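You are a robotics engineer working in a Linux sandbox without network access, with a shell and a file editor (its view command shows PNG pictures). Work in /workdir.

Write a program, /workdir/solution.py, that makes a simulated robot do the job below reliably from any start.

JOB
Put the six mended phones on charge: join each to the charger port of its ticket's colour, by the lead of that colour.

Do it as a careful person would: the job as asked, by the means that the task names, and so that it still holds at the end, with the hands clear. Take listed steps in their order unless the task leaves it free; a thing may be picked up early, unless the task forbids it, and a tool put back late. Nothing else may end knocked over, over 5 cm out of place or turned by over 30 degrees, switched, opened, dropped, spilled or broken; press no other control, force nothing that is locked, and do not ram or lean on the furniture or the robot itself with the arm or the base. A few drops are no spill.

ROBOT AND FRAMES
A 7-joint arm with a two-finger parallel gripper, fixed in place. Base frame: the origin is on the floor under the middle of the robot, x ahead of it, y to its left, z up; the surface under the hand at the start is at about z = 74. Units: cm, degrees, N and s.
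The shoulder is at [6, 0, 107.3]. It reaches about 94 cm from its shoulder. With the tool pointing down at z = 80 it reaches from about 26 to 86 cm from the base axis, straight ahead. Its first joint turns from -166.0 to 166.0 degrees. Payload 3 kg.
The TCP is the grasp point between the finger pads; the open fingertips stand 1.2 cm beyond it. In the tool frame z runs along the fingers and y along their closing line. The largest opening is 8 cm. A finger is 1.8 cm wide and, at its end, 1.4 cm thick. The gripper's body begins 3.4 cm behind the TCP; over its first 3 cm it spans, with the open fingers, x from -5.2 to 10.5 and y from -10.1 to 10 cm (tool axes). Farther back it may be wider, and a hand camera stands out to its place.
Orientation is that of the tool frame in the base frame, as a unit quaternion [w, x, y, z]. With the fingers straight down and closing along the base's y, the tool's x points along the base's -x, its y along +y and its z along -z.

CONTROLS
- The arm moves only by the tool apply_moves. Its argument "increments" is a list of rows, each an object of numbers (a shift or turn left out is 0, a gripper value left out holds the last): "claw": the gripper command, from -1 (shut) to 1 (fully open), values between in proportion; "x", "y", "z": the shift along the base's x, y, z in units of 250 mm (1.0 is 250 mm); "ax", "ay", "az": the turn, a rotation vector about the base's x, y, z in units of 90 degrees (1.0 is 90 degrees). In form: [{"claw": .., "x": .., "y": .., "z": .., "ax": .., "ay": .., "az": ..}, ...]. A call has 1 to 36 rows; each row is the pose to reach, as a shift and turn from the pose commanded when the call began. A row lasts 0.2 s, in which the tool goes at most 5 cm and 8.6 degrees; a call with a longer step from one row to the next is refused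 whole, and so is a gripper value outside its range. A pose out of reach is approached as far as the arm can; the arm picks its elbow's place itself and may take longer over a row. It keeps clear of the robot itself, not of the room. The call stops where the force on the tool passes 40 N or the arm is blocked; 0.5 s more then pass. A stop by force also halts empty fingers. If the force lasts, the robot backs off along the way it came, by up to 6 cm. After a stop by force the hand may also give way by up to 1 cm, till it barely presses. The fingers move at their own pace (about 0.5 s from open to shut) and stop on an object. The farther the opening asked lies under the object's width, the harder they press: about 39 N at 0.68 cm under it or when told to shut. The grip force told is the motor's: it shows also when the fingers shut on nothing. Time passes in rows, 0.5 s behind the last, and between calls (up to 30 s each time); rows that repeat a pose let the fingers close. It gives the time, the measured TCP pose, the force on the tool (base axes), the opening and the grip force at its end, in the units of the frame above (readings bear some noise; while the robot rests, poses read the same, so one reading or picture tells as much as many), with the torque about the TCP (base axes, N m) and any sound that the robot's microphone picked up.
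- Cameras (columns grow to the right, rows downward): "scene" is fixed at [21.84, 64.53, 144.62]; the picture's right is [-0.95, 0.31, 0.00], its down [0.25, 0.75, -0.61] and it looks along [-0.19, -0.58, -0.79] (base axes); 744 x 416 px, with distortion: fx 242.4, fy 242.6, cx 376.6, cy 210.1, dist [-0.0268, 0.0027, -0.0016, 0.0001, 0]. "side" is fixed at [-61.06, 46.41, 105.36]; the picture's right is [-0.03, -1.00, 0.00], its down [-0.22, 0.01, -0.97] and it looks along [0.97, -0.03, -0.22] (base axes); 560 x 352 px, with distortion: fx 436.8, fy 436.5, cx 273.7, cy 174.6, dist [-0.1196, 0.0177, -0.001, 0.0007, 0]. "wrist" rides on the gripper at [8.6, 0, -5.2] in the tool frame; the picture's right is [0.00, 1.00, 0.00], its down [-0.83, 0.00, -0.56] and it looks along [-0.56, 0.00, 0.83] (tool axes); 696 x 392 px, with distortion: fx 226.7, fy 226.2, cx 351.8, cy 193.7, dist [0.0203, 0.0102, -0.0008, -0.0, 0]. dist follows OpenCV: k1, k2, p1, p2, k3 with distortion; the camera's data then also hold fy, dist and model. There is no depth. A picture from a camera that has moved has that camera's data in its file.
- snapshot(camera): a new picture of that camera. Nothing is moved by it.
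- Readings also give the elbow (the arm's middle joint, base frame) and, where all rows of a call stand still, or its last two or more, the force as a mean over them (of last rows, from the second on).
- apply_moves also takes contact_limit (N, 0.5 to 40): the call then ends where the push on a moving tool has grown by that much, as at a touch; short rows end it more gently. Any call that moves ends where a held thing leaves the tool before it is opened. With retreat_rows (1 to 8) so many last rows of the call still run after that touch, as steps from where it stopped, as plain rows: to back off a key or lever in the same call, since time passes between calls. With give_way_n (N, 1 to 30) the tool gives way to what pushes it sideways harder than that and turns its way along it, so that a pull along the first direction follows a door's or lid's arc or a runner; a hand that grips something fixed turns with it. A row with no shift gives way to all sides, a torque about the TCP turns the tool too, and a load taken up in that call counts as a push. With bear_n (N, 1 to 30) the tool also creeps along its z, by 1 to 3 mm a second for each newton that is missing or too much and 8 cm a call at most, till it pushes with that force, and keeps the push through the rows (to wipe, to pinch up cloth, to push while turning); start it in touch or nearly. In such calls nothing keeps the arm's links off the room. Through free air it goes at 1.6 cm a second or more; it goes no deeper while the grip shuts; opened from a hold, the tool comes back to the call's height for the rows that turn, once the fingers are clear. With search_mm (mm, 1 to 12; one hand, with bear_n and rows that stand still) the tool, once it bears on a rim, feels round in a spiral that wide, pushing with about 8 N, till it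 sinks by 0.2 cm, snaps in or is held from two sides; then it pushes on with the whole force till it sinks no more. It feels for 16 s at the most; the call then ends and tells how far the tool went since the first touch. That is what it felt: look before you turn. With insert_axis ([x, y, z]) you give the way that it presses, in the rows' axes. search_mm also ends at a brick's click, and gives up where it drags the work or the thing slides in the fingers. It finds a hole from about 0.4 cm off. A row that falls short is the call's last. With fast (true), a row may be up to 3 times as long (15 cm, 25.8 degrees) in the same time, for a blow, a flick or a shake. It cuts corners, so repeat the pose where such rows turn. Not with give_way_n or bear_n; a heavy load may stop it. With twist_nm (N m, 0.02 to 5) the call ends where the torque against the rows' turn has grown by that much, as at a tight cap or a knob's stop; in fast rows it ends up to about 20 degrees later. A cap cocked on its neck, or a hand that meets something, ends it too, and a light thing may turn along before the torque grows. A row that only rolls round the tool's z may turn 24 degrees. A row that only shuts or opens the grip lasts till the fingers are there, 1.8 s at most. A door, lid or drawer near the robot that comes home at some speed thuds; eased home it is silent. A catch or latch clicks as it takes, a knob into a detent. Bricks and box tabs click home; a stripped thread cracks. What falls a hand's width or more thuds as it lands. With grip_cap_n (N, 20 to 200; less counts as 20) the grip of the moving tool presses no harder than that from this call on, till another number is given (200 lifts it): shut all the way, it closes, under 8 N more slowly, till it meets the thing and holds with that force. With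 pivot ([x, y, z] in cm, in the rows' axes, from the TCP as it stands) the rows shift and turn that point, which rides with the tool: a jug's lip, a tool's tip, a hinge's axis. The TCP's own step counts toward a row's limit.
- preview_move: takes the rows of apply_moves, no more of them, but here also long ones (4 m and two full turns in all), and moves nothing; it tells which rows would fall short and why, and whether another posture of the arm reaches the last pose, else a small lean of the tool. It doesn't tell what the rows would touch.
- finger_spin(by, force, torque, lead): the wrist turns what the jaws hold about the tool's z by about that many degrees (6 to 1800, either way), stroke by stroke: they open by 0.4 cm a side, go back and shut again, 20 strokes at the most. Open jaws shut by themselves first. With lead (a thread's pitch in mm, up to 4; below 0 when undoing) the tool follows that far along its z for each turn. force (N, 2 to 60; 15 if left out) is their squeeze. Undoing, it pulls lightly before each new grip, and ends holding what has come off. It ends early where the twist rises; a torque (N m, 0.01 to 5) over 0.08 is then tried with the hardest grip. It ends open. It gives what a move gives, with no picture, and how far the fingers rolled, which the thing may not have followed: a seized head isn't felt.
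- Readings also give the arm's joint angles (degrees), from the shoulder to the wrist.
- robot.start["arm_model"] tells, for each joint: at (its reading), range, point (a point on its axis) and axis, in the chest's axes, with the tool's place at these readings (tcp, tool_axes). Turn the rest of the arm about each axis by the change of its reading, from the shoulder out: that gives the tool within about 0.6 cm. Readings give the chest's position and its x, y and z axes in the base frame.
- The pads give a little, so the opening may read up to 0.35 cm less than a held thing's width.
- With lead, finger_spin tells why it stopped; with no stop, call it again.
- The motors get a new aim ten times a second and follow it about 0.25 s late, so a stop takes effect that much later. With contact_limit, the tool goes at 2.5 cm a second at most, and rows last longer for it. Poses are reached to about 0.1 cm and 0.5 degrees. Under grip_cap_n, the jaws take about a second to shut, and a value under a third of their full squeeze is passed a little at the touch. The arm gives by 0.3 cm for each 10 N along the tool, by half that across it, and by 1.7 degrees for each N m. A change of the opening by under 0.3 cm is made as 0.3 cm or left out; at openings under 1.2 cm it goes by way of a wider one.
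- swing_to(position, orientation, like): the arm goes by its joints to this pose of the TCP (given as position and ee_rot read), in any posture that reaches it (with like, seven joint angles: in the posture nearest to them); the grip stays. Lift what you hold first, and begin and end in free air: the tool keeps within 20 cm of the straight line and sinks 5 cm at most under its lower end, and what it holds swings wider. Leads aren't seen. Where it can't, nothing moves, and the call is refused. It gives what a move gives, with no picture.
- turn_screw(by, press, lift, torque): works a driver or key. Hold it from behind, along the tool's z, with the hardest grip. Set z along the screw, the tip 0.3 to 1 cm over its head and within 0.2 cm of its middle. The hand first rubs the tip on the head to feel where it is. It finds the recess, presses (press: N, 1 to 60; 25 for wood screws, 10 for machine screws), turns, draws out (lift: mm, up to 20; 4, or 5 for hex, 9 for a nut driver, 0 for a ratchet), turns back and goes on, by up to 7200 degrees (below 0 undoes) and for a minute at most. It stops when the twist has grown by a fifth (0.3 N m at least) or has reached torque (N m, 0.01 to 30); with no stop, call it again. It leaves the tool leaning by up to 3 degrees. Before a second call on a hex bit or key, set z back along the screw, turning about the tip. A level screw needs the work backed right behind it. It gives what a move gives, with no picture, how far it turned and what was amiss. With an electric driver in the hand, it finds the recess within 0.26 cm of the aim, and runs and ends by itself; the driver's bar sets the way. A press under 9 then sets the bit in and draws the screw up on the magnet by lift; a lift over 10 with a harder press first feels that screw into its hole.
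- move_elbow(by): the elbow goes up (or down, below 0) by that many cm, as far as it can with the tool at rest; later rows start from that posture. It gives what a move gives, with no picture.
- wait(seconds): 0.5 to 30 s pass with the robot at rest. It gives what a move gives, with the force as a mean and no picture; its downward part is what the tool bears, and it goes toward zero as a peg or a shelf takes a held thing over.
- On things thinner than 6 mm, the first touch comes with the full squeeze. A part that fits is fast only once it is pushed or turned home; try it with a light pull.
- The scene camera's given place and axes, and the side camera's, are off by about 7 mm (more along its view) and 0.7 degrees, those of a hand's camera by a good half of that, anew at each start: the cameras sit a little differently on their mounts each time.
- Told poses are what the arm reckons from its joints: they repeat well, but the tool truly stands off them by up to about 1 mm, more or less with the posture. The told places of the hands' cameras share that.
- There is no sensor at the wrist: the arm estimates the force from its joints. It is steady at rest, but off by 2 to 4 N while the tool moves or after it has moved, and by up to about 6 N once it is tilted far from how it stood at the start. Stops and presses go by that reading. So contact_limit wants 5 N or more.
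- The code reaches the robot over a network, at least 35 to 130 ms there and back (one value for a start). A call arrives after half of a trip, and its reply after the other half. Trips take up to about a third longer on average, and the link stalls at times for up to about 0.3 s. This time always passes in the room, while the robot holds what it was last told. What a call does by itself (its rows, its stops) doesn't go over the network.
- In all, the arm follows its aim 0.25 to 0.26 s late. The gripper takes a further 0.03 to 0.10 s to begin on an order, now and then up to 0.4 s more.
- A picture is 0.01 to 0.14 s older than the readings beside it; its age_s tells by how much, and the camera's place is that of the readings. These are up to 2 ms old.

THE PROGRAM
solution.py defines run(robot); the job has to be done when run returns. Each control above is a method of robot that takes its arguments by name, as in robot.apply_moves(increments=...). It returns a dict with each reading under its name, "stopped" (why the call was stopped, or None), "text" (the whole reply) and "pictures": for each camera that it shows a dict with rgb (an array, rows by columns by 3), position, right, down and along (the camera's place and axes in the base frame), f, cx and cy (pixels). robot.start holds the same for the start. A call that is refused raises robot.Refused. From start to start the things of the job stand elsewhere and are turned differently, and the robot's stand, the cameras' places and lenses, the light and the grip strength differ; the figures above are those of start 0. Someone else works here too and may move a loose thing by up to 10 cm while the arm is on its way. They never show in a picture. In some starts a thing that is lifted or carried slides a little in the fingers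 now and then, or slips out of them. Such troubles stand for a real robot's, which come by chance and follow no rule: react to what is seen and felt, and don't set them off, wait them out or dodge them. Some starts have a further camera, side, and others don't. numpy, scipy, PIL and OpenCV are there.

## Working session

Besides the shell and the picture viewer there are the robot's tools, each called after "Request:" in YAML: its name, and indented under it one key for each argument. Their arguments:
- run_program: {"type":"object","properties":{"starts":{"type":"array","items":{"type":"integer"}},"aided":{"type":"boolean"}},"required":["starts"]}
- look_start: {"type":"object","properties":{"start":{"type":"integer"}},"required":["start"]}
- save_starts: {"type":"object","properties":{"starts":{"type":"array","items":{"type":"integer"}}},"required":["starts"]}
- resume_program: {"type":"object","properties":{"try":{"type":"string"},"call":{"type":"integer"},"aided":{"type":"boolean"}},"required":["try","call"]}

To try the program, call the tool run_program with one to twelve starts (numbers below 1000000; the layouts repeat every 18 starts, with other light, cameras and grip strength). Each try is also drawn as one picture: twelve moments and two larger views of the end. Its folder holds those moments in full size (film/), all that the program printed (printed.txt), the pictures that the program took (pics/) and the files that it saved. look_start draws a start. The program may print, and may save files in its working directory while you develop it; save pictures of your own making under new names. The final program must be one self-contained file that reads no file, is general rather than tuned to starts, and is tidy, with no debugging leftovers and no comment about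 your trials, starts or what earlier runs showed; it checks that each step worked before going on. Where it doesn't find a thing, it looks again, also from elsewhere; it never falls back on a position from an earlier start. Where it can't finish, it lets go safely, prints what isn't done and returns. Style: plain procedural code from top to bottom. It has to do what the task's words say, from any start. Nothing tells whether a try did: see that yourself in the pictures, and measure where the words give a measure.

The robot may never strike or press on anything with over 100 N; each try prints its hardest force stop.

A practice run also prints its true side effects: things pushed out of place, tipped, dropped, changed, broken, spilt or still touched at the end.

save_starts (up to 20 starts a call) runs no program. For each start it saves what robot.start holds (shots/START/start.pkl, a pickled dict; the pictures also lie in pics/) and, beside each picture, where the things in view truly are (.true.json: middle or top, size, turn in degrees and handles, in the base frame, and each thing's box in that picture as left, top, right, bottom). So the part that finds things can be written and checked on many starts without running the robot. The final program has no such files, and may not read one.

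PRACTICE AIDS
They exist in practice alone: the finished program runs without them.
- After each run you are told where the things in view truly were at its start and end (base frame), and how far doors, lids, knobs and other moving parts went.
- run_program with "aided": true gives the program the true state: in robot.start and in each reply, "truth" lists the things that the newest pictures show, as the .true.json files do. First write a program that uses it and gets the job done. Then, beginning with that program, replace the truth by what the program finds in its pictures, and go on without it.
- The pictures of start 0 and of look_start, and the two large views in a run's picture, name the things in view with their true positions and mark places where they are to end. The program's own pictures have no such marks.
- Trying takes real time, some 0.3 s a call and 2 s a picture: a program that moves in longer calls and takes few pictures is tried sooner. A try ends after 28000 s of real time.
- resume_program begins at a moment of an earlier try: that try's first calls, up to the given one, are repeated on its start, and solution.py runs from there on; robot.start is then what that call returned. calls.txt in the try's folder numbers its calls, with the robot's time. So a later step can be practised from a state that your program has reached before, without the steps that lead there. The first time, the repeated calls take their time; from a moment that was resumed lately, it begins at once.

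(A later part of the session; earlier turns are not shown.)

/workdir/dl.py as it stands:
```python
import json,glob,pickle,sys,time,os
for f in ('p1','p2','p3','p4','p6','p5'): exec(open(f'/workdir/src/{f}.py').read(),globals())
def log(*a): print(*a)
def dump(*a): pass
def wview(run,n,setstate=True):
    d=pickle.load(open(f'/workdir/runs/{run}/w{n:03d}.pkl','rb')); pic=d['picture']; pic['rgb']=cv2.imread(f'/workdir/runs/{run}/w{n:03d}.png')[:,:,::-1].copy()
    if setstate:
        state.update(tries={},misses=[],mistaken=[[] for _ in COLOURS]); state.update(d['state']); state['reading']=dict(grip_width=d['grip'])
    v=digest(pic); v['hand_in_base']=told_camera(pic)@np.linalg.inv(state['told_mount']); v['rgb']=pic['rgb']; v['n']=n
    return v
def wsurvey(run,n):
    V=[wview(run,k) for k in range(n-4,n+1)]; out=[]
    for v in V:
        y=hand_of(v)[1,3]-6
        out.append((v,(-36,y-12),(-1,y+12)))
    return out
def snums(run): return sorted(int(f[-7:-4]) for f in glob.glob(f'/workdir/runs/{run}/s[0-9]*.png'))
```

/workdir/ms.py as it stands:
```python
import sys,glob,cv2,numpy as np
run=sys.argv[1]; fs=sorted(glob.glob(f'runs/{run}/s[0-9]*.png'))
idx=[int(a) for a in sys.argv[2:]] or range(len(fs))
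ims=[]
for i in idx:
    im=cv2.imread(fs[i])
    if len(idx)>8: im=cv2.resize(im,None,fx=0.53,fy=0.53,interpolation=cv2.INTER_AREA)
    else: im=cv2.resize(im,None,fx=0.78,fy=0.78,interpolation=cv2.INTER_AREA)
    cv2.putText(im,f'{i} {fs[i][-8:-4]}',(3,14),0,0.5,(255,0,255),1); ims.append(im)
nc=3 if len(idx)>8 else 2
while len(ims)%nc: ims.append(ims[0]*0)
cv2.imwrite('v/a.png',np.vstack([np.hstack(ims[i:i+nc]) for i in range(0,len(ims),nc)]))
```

```bash
cd /workdir; python lg.py 014_start0 014_start3; python ms.py 014_start0 $(seq 0 26)
```

```text
== 014_start0
0 Worange / 12 [-7.9 -28.4 0.4] [20 0 0] w13 |OK 15N gap0.14
1 Sorange / 11 [-8.1 -28.1 0.3] [-50 0 0] w21 |OK 10N gap0.01
2 LAY purple -32.5 0.1 w29 |pinch [-26 27.8] 21.2 spot [-24.6 24.5] 150.0 c 3.6 DRAG |G0.2
3 LAY purple -32.5 0.1 w36 |pinch [-29.1 28.5] 21.3 spot [-27.1 25.1] 152.0 c 3.7 DRAG |G0.2
4 LAY purple -32.5 0.1 w43 |pinch [-26.5 28] 21.1 spot [-24.6 24.2] -23.0 c 3.7 DRAG |G0.2
5 LAY blue -32.5 0.1 w50 |pinch [-26.2 -13.2] 21.5 spot [-20.1 -13] 30.0 c 4.3 DRAG |G0.2
6 LAY blue -32.5 0.1 w57 |pinch [-28.4 -14.1] 21.4 spot [-26.9 -15.4] 166.0 c 2.9 90.0 |G0.26
7 Wblue / 10 [-8.1 -31.2 0.4] [-10 0 0] w64 |OK 10N gap0.02
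8 Sblue / 9 [-13.4 -38.2 0.3] [-70 0 0] w72 |OK 9N gap-0.22
9 LAY red 34.0 0.4 w80 |pinch [-32.4 32.6] 17.5 spot [-31.9 29.2] 173.0 c 3.7 DRAG |G0.2
10 LAY red 35.0 2.4 w87 |pinch [-31.9 31.6] 20.9 spot [-31 29.6] 137.0 c 1.2 90.0 |G0.2
11 Sred / 8 [-10.9 28.1 0.3] [0 0 0] w94 |P1.69 e1.5 h-0.3 |OK 9N gap-0.09
12 Wred / 7 [-7.9 36.7 0.4] [10 0 0] w102 |OK 18N gap0.12
13 LAY green 35.0 2.4 w110 |pinch [-8.3 -23.4] 11.2 spot [-15.3 -27.3] -102.0 c 4.7 DRAG |G0.0
14 LAY green 35.0 2.4 w117 |pinch [-8 -23.3] 11.3 spot [-9.3 -26.5] -108.0 c 5.2 DRAG |G0.32 |STOP[-12.94 -30.74 0.42] |PULLED slim blue plug 0 45
15 Sblue / 7 [-5 -33.8 0.3] [-30 0 0] w124 |OK 9N gap-0.1
16 LAY green 35.0 2.4 w132 |pinch [-13.8 -21] 12.2 spot [-11.3 -21.6] -36.0 c 1.3 90.0 |G0.0
17 LAY yellow 35.0 2.4 w139 |pinch [-25.2 19.3] 21.3 spot [-25.6 17.5] 106.0 c 1.8 90.0 |G0.17
18 Syellow / 6 [-12.1 27.6 0.3] [0 0 0] w146 |P3.83 e-2.5 h-0.3 |G0.43
19 Syellow / 6 [-9.7 28 0.3] [0 0 0] w153 |P2.2 e2.0 h-0.3 |H dx-0.23 dz-0.05 p-2 r-0 s0.65 c0.0 g1.1 w |STOP[-2.03 32.17 2.44] |landed 0.0 [0.05 -0.03 0.1] |OK 9N gap0.2
20 Wyellow / 5 [-6.2 36.4 0.4] [-10 0 0] w161 |STOP[-2.72 1.49 2.61] |landed 0.0 [-0.08 -0.05 0.45] |STOP[-2.64 1.77 2.63] |landed 0.2 [-0 0.23 0.47] |OK 9N gap0.16
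21 LAY green 35.0 7.4 w169 |pinch [-13.9 -21] 12.2 spot [-12.2 -21.2] -22.0 c 2.4 90.0 |G0.0
22 LAY purple -30.0 7.6 w176 |pinch [-24.1 29.3] 21.2 spot [-24.4 27.1] 111.0 c 1.4 90.0 |G0.23
23 Wpurple / 4 [-16 -26.6 0.4] [-60 0 0] w183 |P7.25 e-0.2 h-0.2 |DP[19.7 29.3 44.9 57.1 60.5 55.5 33.4 12.8 2.8 0.9 0.9 0.8 1.0 1.2 1.2 1.6 1.8 1.8 2.2 2.2] 5.2 |drag [-21.2 -20.4] [-2.9 -2.8 -0] 2.4 |G0.12
24 Wpurple / 4 [-16 -26.6 0.4] [-60 0 0] w192 |P6.93 e-0.2 h-0.2 |DP[20.3 29.2 44.6 59.4 62.3 57.2 36.0 14.7 2.7 1.2 2.7 2.8 2.8 1.2 1.3 1.7 2.2 2.3 2.7 2.3] 4.9 |drag [-22 -19.9] [-2.9 -2.8 -0] 3.3 |G0.2
25 LAY green 35.0 7.4 w201 |pinch [-13.9 -21] 12.2 spot [-11.3 -21.7] -38.0 c 2.9 90.0 |G0.0
26 LAY green 35.0 7.4 w208 |pinch [-13.9 -21] 12.3 spot [-12.2 -21.1] -23.0 c 4.5 90.0 |G0.0
27 LAY green 35.0 7.4 w215 |pinch [-14 -20.8] 12.4 spot [-12 -21.1] -29.0 c 4.7 90.0 |G0.0
28 LAY purple -29.5 7.3 w222 |pinch [-32.2 -23.7] 18.8 spot [-32.1 -23.6] 29.0 c 0.5 90.0 |STOP!5.86] [-32.07 -23.65 3.6] [-0.5 1.5 -0.1][-31.99 -23.68 5.86] |G0.14
29 Wpurple / 4 [-16.6 -23.6 0.4] [-10 0 0] w229 |P25.21 e-2.5 h-0.8 |DP[42.5 46.0 50.6 55.1 52.2 41.1 27.7 18.3 7.8 1.6 0.6 0.7 1.5 4.3 7.4 10.9 12.0 12.3 12.4 11.7] 23.2 |drag [-24.3 -23.3] [-0.3 -6 -0] 3.3 |G0.14
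30 Wpurple / 4 [-16.6 -23.5 0.4] [-10 0 0] w238 |P24.27 e-2.5 h-0.8 |DP[41.6 49.9 47.9 53.2 54.0 41.0 29.7 17.3 9.2 3.9 3.6 3.9 2.9 5.2 8.1 11.3 13.2 13.5 13.6 12.9] 22.3 |drag [-25.3 -23.6] [-0.1 -6 -0] 4.3 |G0.2
31 LAY green 35.0 7.4 w247 |pinch [-14.2 -20.6] 12.7 spot [-12.9 -20.6] -16.0 c 5.5 90.0 |G0.0
32 LAY green 35.0 7.4 w254 |pinch [-16.9 -20] 13.8 spot [-13 -20.4] -35.0 c 8.8 DRAG |G0.0
33 LAY purple -29.0 6.6 w261 |pinch [-29.3 -38.6] 19.9 spot [-30.1 -35.8] -84.0 c 1.1 -90.0 |G0.2
== 014_start3
0 Worange / 12 [-7.9 -24.2 0.4] [10 0 0] w13 |OK 14N gap0.02
1 Sorange / 11 [-7 -28.1 0.3] [-50 0 0] w21 |OK 9N gap-0.1
2 LAY purple -32.5 0.1 w29 |pinch [-29.3 20.1] 21.3 spot [-28.9 18.4] 125.0 c 1.8 90.0 |G0.25
3 Wpurple / 10 [-7.9 -31.2 0.4] [0 0 0] w36 |OK 11N gap0.03
4 Spurple / 9 [-10.6 -37.8 0.3] [-70 0 0] w44 |OK 8N gap-0.14
5 LAY red 32.0 0.0 w52 |pinch [-18 10.4] 20.7 spot [-13.7 14.1] 74.0 c 4.1 DRAG |G0.17
6 LAY red 32.0 0.0 w59 |pinch [-19.2 7.9] 21.0 spot [-14.8 11.7] 70.0 c 4.1 DRAG |G0.17
7 LAY red 32.0 0.0 w66 |pinch [-18.2 10.4] 20.8 spot [-14.4 12] 70.0 c 3.7 DRAG |G0.22
8 LAY blue -32.0 0.0 w73 |pinch [-26.6 8.4] 21.4 spot [-26.9 6.3] 107.0 c 2.2 90.0 |G0.28
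9 Wblue / 7 [-7.6 -31.1 0.4] [0 0 0] w80 |OK 15N gap-0.03
10 Sblue / 6 [-10.6 -35.2 0.3] [-70 0 0] w88 |landed 0.0 [0.05 0.04 0.1] |landed 0.2 [0.07 0.21 0.08] |landed -0.2 [0.06 -0.26 0.08] |OK 8N gap-0.3
11 LAY red 32.0 0.0 w96 |pinch [-19.2 7.6] 21.1 spot [-15.5 9.5] 68.0 c 3.7 DRAG |G0.22
12 LAY red 32.0 0.0 w103 |pinch [-18.1 10.4] 20.7 spot [-18.2 10.4] 155.0 c 2.6 90.0 |G0.28
13 Wred / 5 [-8.4 29.5 0.4] [10 0 0] w110 |OK 13N gap0.09
14 Sred / 4 [-9.7 37.1 0.3] [60 0 0] w118 |OK 10N gap-0.01
15 LAY green 33.0 0.2 w126 |pinch [-32.4 -24.2] 21.3 spot [-31.3 -25.7] 152.0 c 2.6 90.0 |G0.22
16 Sgreen / 4 [-12.6 24.7 0.3] [0 0 0] w133 |OK 9N gap-0.07
17 Wgreen / 3 [-7.7 34.1 0.4] [20 0 0] w141 |OK 18N gap-0.09
18 LAY yellow 32.5 0.1 w149 |pinch [-27.6 43.6] 19.5 spot [-29.7 40.7] 98.0 c 3.6 DRAG |G0.22
19 LAY yellow 32.5 0.1 w156 |pinch [-25.9 33] 14.4 spot [-27.7 31.5] -115.0 c 1.6 90.0 |G0.17
20 Wyellow / 2 [-12.5 31.8 0.4] [-30 0 0] w163 |OK 10N gap0.03
21 Syellow / 1 [-13.4 28.9 0.3] [70 0 0] w171 |I z0.57 p2 r-15 s0.89 |G1.26 |put down [-7 27.8 0]
22 Syellow / 1 [-5.4 28.6 0.3] [30 0 0] w179 |I z0.67 p0 r-38 s0.95 |G1.26 |put down [-7.4 17.6 0]
23 Syellow / 1 [-1.8 18.9 0.3] [10 0 0] w186 |I z1.03 p16 r-46 s0.92 |G1.26 |put down [-10.4 16.4 0]
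24 Syellow / 1 [-11.5 29.2 0.3] [50 0 0] w193 |I z0.63 p0 r91 s0.95 |G0.62 |put down [-10.6 16.8 0]
25 Syellow / 1 [-10 17.3 0.6] [10 0 90] w200 |I z0.74 p1 r73 s0.95 |G0.62 |put down [-19 21.8 0]
26 Syellow / 1 [-18.2 22.2 0.6] [40 0 90] w207 |I z0.7 p0 r87 s0.92 |G0.62 |put down [-20.8 11.8 0]
27 Syellow / 1 [-20.5 12.4 0.3] [50 0 0] w214 |I z0.91 p-10 r-4 s0.88 |P1.11 e-1.75 h-0.91 |G1.26
28 Syellow / 1 [-20.6 11.9 0.3] [40 0 0] w221 |I z0.82 p-9 r5 s0.88 |P2.62 e-2.75 h-0.91 |G1.23 |STOP!6: the held thing left the tool;[-17.88 15.84 9.01] |put down [-17 0.6 0]
29 Syellow / 1 [-17.1 16.9 0.3] [40 0 0] w228 |I z0.7 p1 r67 s0.95 |P3.01 e-2.0 h-0.91 |STOP[-18.02 16.08 0.15]
30 Syellow / 1 [-16.1 17.2 0.3] [40 0 0] w235 |I z0.74 p-5 r3 s0.85 |P1.18 e-2.25 h-0.91 |G1.23 |H dx0.32 dz0.09 p-0 r3 s0.56 c0.0 g1.23 w |STOP!2.07] [-2.77 32.23 2.02] [0.8 -1.5 0.5][-3.36 32.05 2.07] |FAIL 0N gap1.1 |STOP!3.25] [-3.26 32.25 3.24] [-0.6 0.6 0][-4.13 32.12 3.25] |STOP!2.96] [-3.26 32.25 2.04] [-0.4 -0.4 2.3][-4.04 32 2.96] |landed 0.0 [-0.78 -0.25 0.92] |STOP!2.97] [-3.26 32.45 3.24] [-0.7 -0.3 2.4][-4.04 32.02 2.97] |STOP!2.87] [-3.26 32.45 2.04] [0.5 -0.2 2.5][-4.11 31.89 2.87] |landed 0.2 [-0.86 -0.36 0.83] |STOP!2.88] [-3.26 32.05 3.24] [-0.1 0.1 0.6][-4.07 31.87 2.88] |STOP!2.82] [-3.26 32.05 2.04] [0.1 -1 1.1][-3.93 31.82 2.82] |landed -0.2 [-0.68 -0.43 0.78] |STOP!2.78] [-3.26 32.65 3.24] [0.7 -0.7 1.7][-3.96 31.82 2.78] |STOP!2.78] [-3.26 32.65 2.04] [0.5 -0.6 1.7][-3.95 31.82 2.78] |landed 0.4 [-0.69 -0.43 0.74] |STOP!2.79] [-3.26 31.85 3.24] [0.6 -0.8 1.6][-3.95 31.82 2.79] |STOP!2.69] [-3.26 31.85 2.04] [-0.4 -0.4 0.6][-3.87 31.67 2.69] |landed -0.4 [-0.61 -0.58 0.65] |STOP!2.68] [-3.26 32.25 2.04] [-0.4 -0.5 0.6][-3.88 31.67 2.68] |STOP!2.68] [-2.81 32.25 2.04] [-0.2 -0.5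 0.6][-3.88 31.67 2.68] |FAIL 0N gap1.58 |STOP!2.68] [-3.26 32.25 2.04] [-0.4 -0.4 0.6][-3.88 31.67 2.68] |STOP!3.21] [-3.29 32.23 3.25] [0.3 -0.7 0.9][-4.87 32.21 3.21] |STOP!3.16] [-3.29 32.23 2.05] [0.7 -0.6 1.7][-4.78 32.05 3.16] |landed 0.0 [-1.49 -0.18 1.11] |STOP!3.15] [-3.29 32.43 3.25] [0.6 -0.6 1.5][-4.79 32.08 3.15] |STOP!3.14] [-3.29 32.43 2.05] [-0.8 -0.2 1][-4.67 32.07 3.14] |landed 0.2 [-1.39 -0.16 1.09] |STOP!3.07] [-3.29 32.03 3.25] [-0.6 -0.4 0.3][-4.64 31.88 3.07] |STOP!3] [-3.29 32.03 2.05] [0.6 0 1.5][-4.56 31.76 3] |landed -0.2 [-1.27 -0.47 0.95] |STOP!2.98] [-3.29 32.63 3.25] [0.4 0 1.2][-4.56 31.77 2.98] |STOP!2.9] [-3.29 32.63 2.05] [-0.1 -0.8 0.8][-4.53 31.8 2.9] |landed 0.4 [-1.24 -0.42 0.85] |STOP!2.87] [-3.29 31.83 3.25] [0.1 0.1 0][-4.5 31.76 2.87] |STOP!2.78] [-3.29 31.83 2.05] [-0.1 0.1 1.1][-4.43 31.65 2.78] |landed -0.4 [-1.14 -0.58 0.73] |STOP!2.77] [-3.29 32.23 2.05] [0.2 -0.1 0.9][-4.44 31.64 2.77] |STOP!2.77] [-2.84 32.23 2.05] [-0.5 0.1 0.8][-4.43 31.61 2.77] |FAIL 1N gap2.09 |STOP!2.74] [-3.29 32.23 2.05] [-0.1 -0.4 1.7][-4.44 31.6 2.74] |put down [-17.2 0.4 0]
31 Syellow / 1 [-15.8 3 0.3] [20 0 0] w245 |I z0.6 p-7 r4 s0.9 |P14.06 e-0.75 h-0.91 |DP[18.1 15.9 12.4 7.4 3.3 0.6 0.4 0.4 0.5 0.5 0.6 0.9 1.0 1.3 1.8 2.5 3.5 4.3 6.0 7.2] 12.1 |drag [-20.9 1] [-2.2 -3.4 -0] 1.5 |G0.17
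32 Syellow / 1 [-18.3 2.9 0.3] [30 0 0] w254 |P3.64 e-2.0 h-0.91 |OK 10N gap-0.12
```

View /workdir/v/a.png

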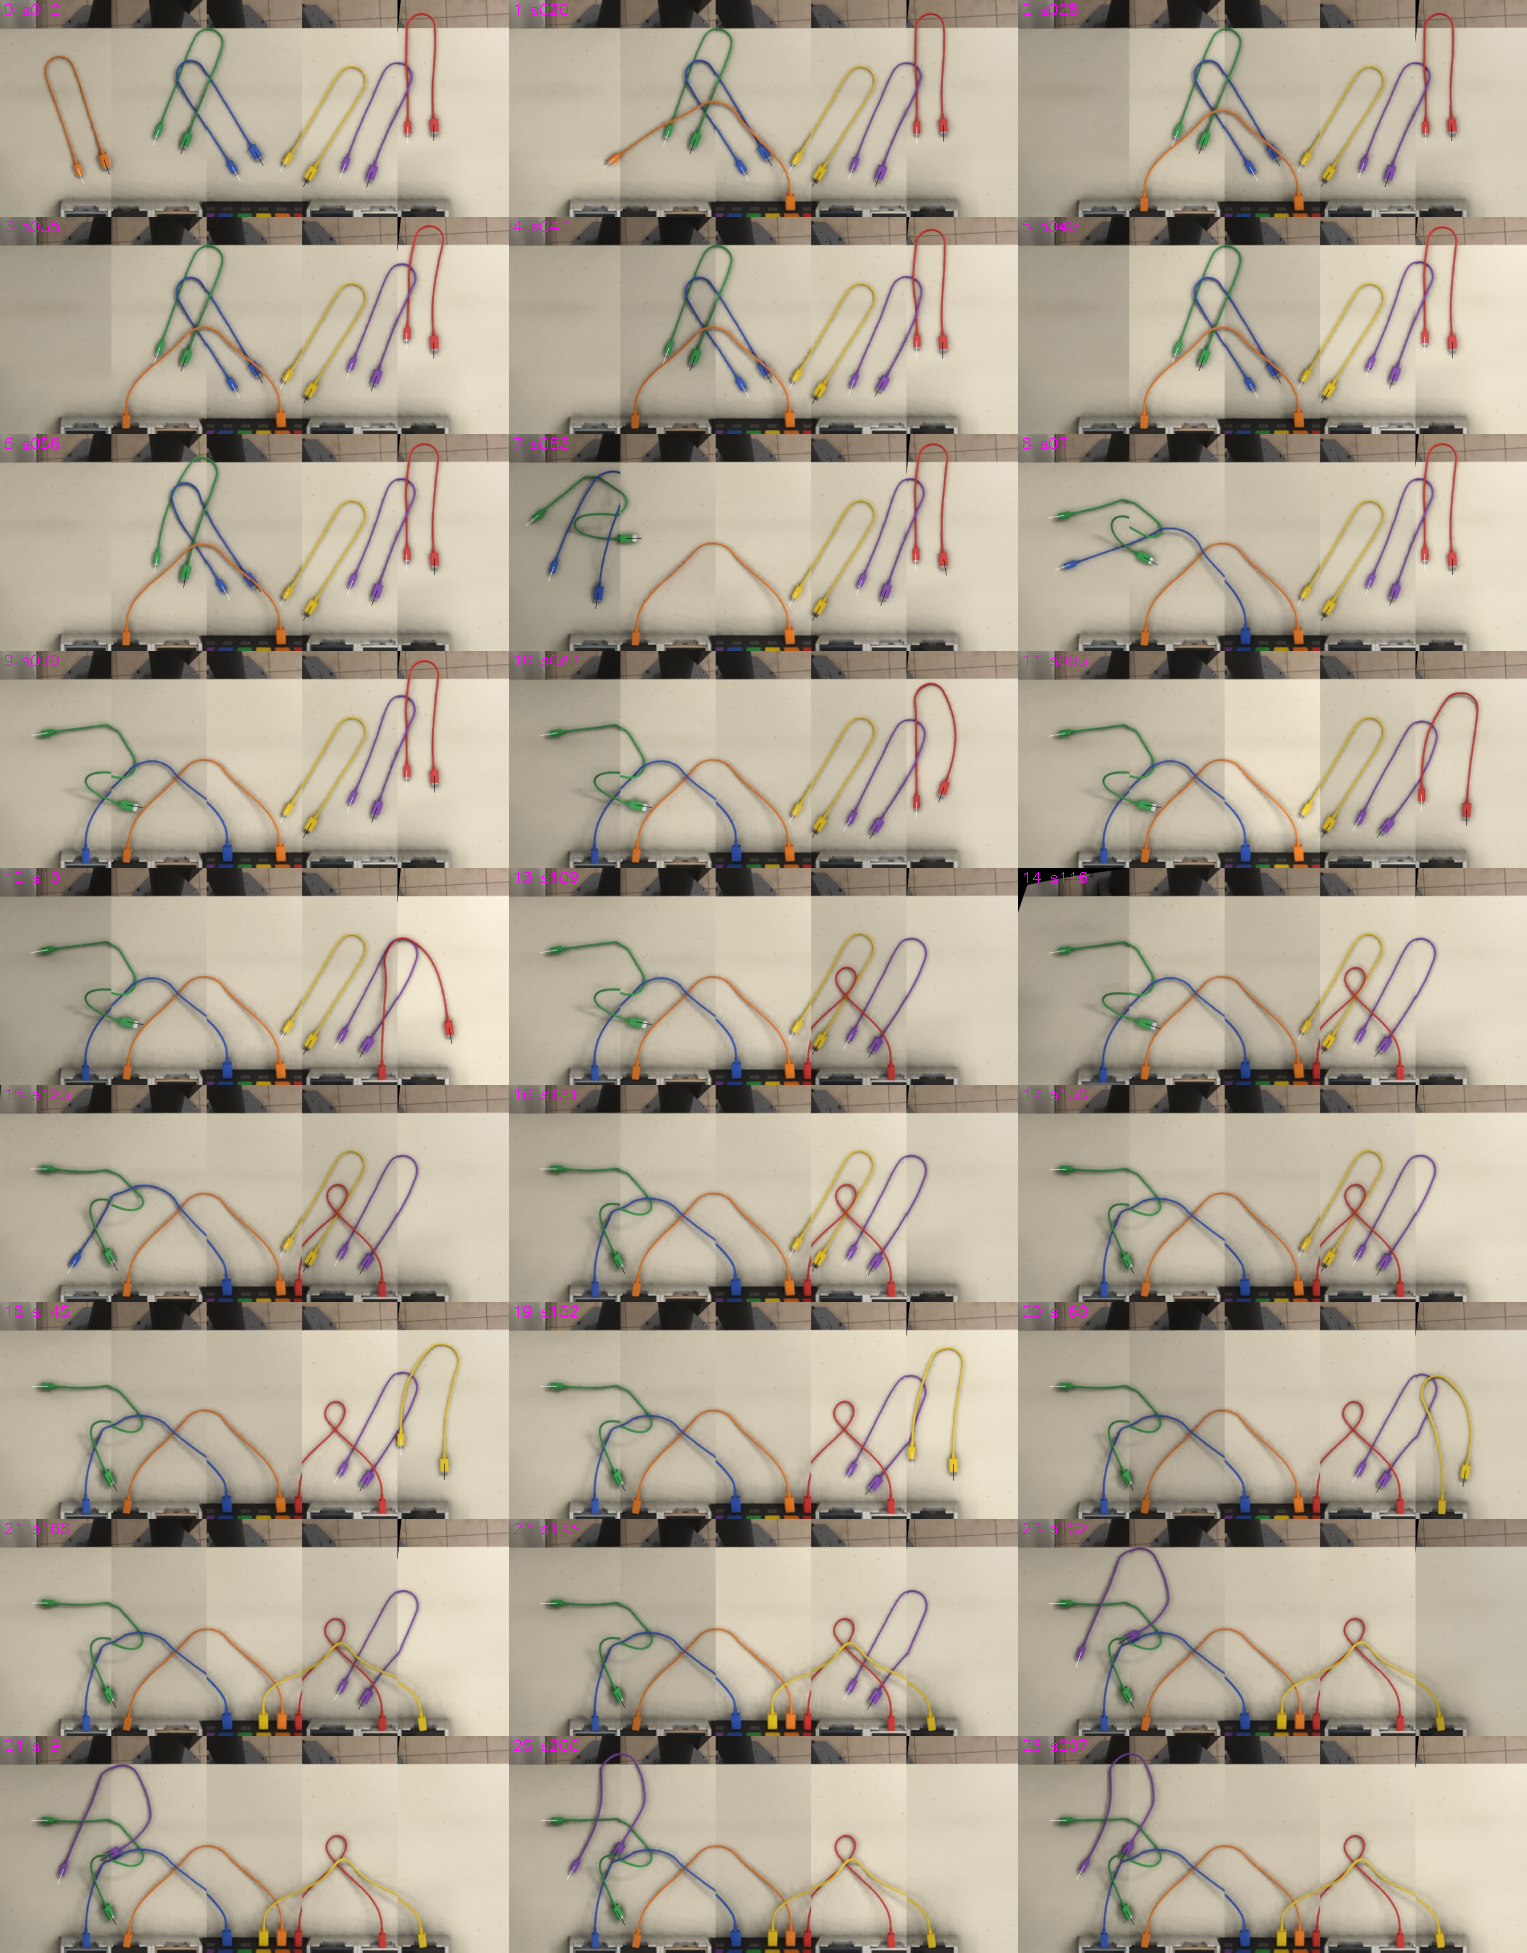

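```bash
cd /workdir && python ms.py 014_start3 2 3 4 5 8 9 11 12 13 14 15 16 18 19 20 21 22 33
```

```text
(no output)
```

View /workdir/v/a.png

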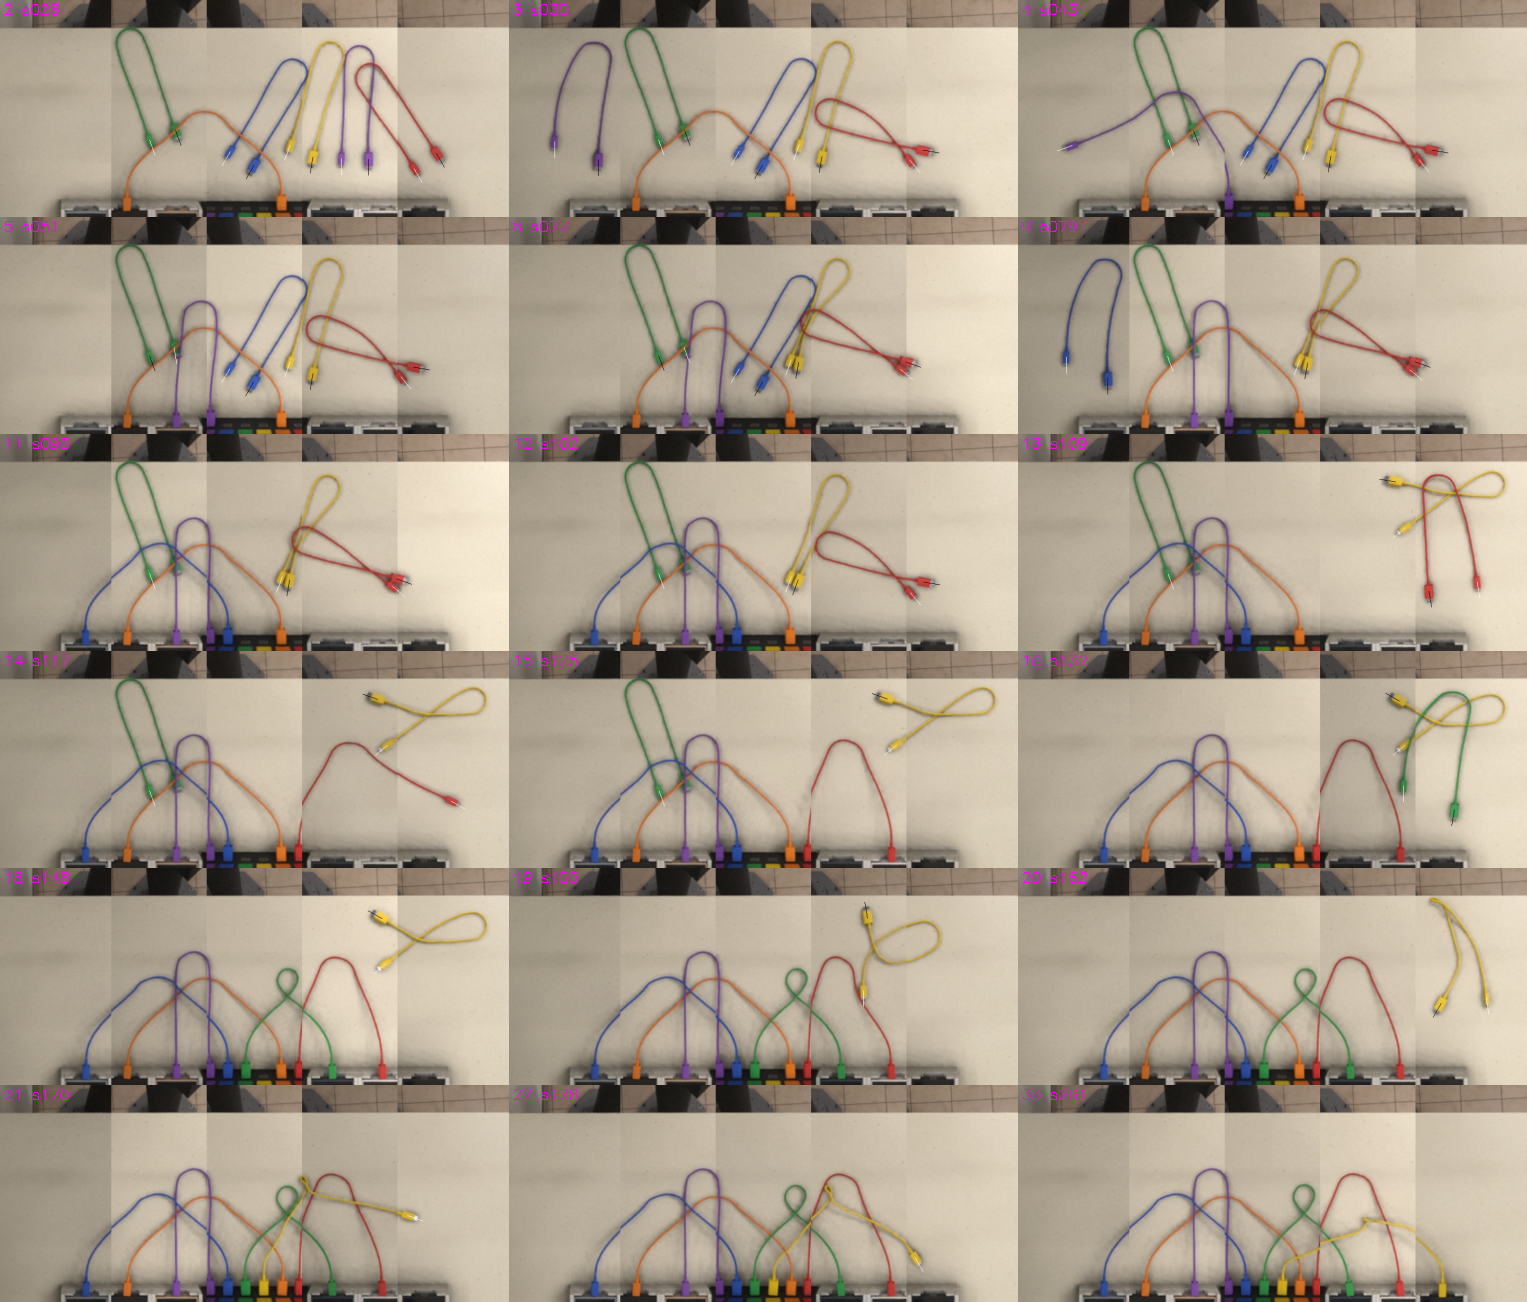

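```bash
cd /workdir && cat > pv.py <<'E'
import sys,cv2,numpy as np
exec(open('dl.py').read())
ims=[]
for a in sys.argv[1:]:
    run,n=a.split(':'); n=int(n)
    o=cv2.imread(f'runs/{run}/o{n:03d}.png'); o=cv2.rotate(o,cv2.ROTATE_90_CLOCKWISE)
    row=[cv2.imread(f'runs/{run}/w{k:03d}.png')[:273,100:600] for k in (n-1,n)]
    ims.append(np.hstack(row+[o]))
cv2.imwrite('v/a.png',np.vstack(ims))
E
python pv.py 014_start0:58 014_start3:104 014_start3:30 014_start3:74 014_start0:30
```

```text
(no output)
```

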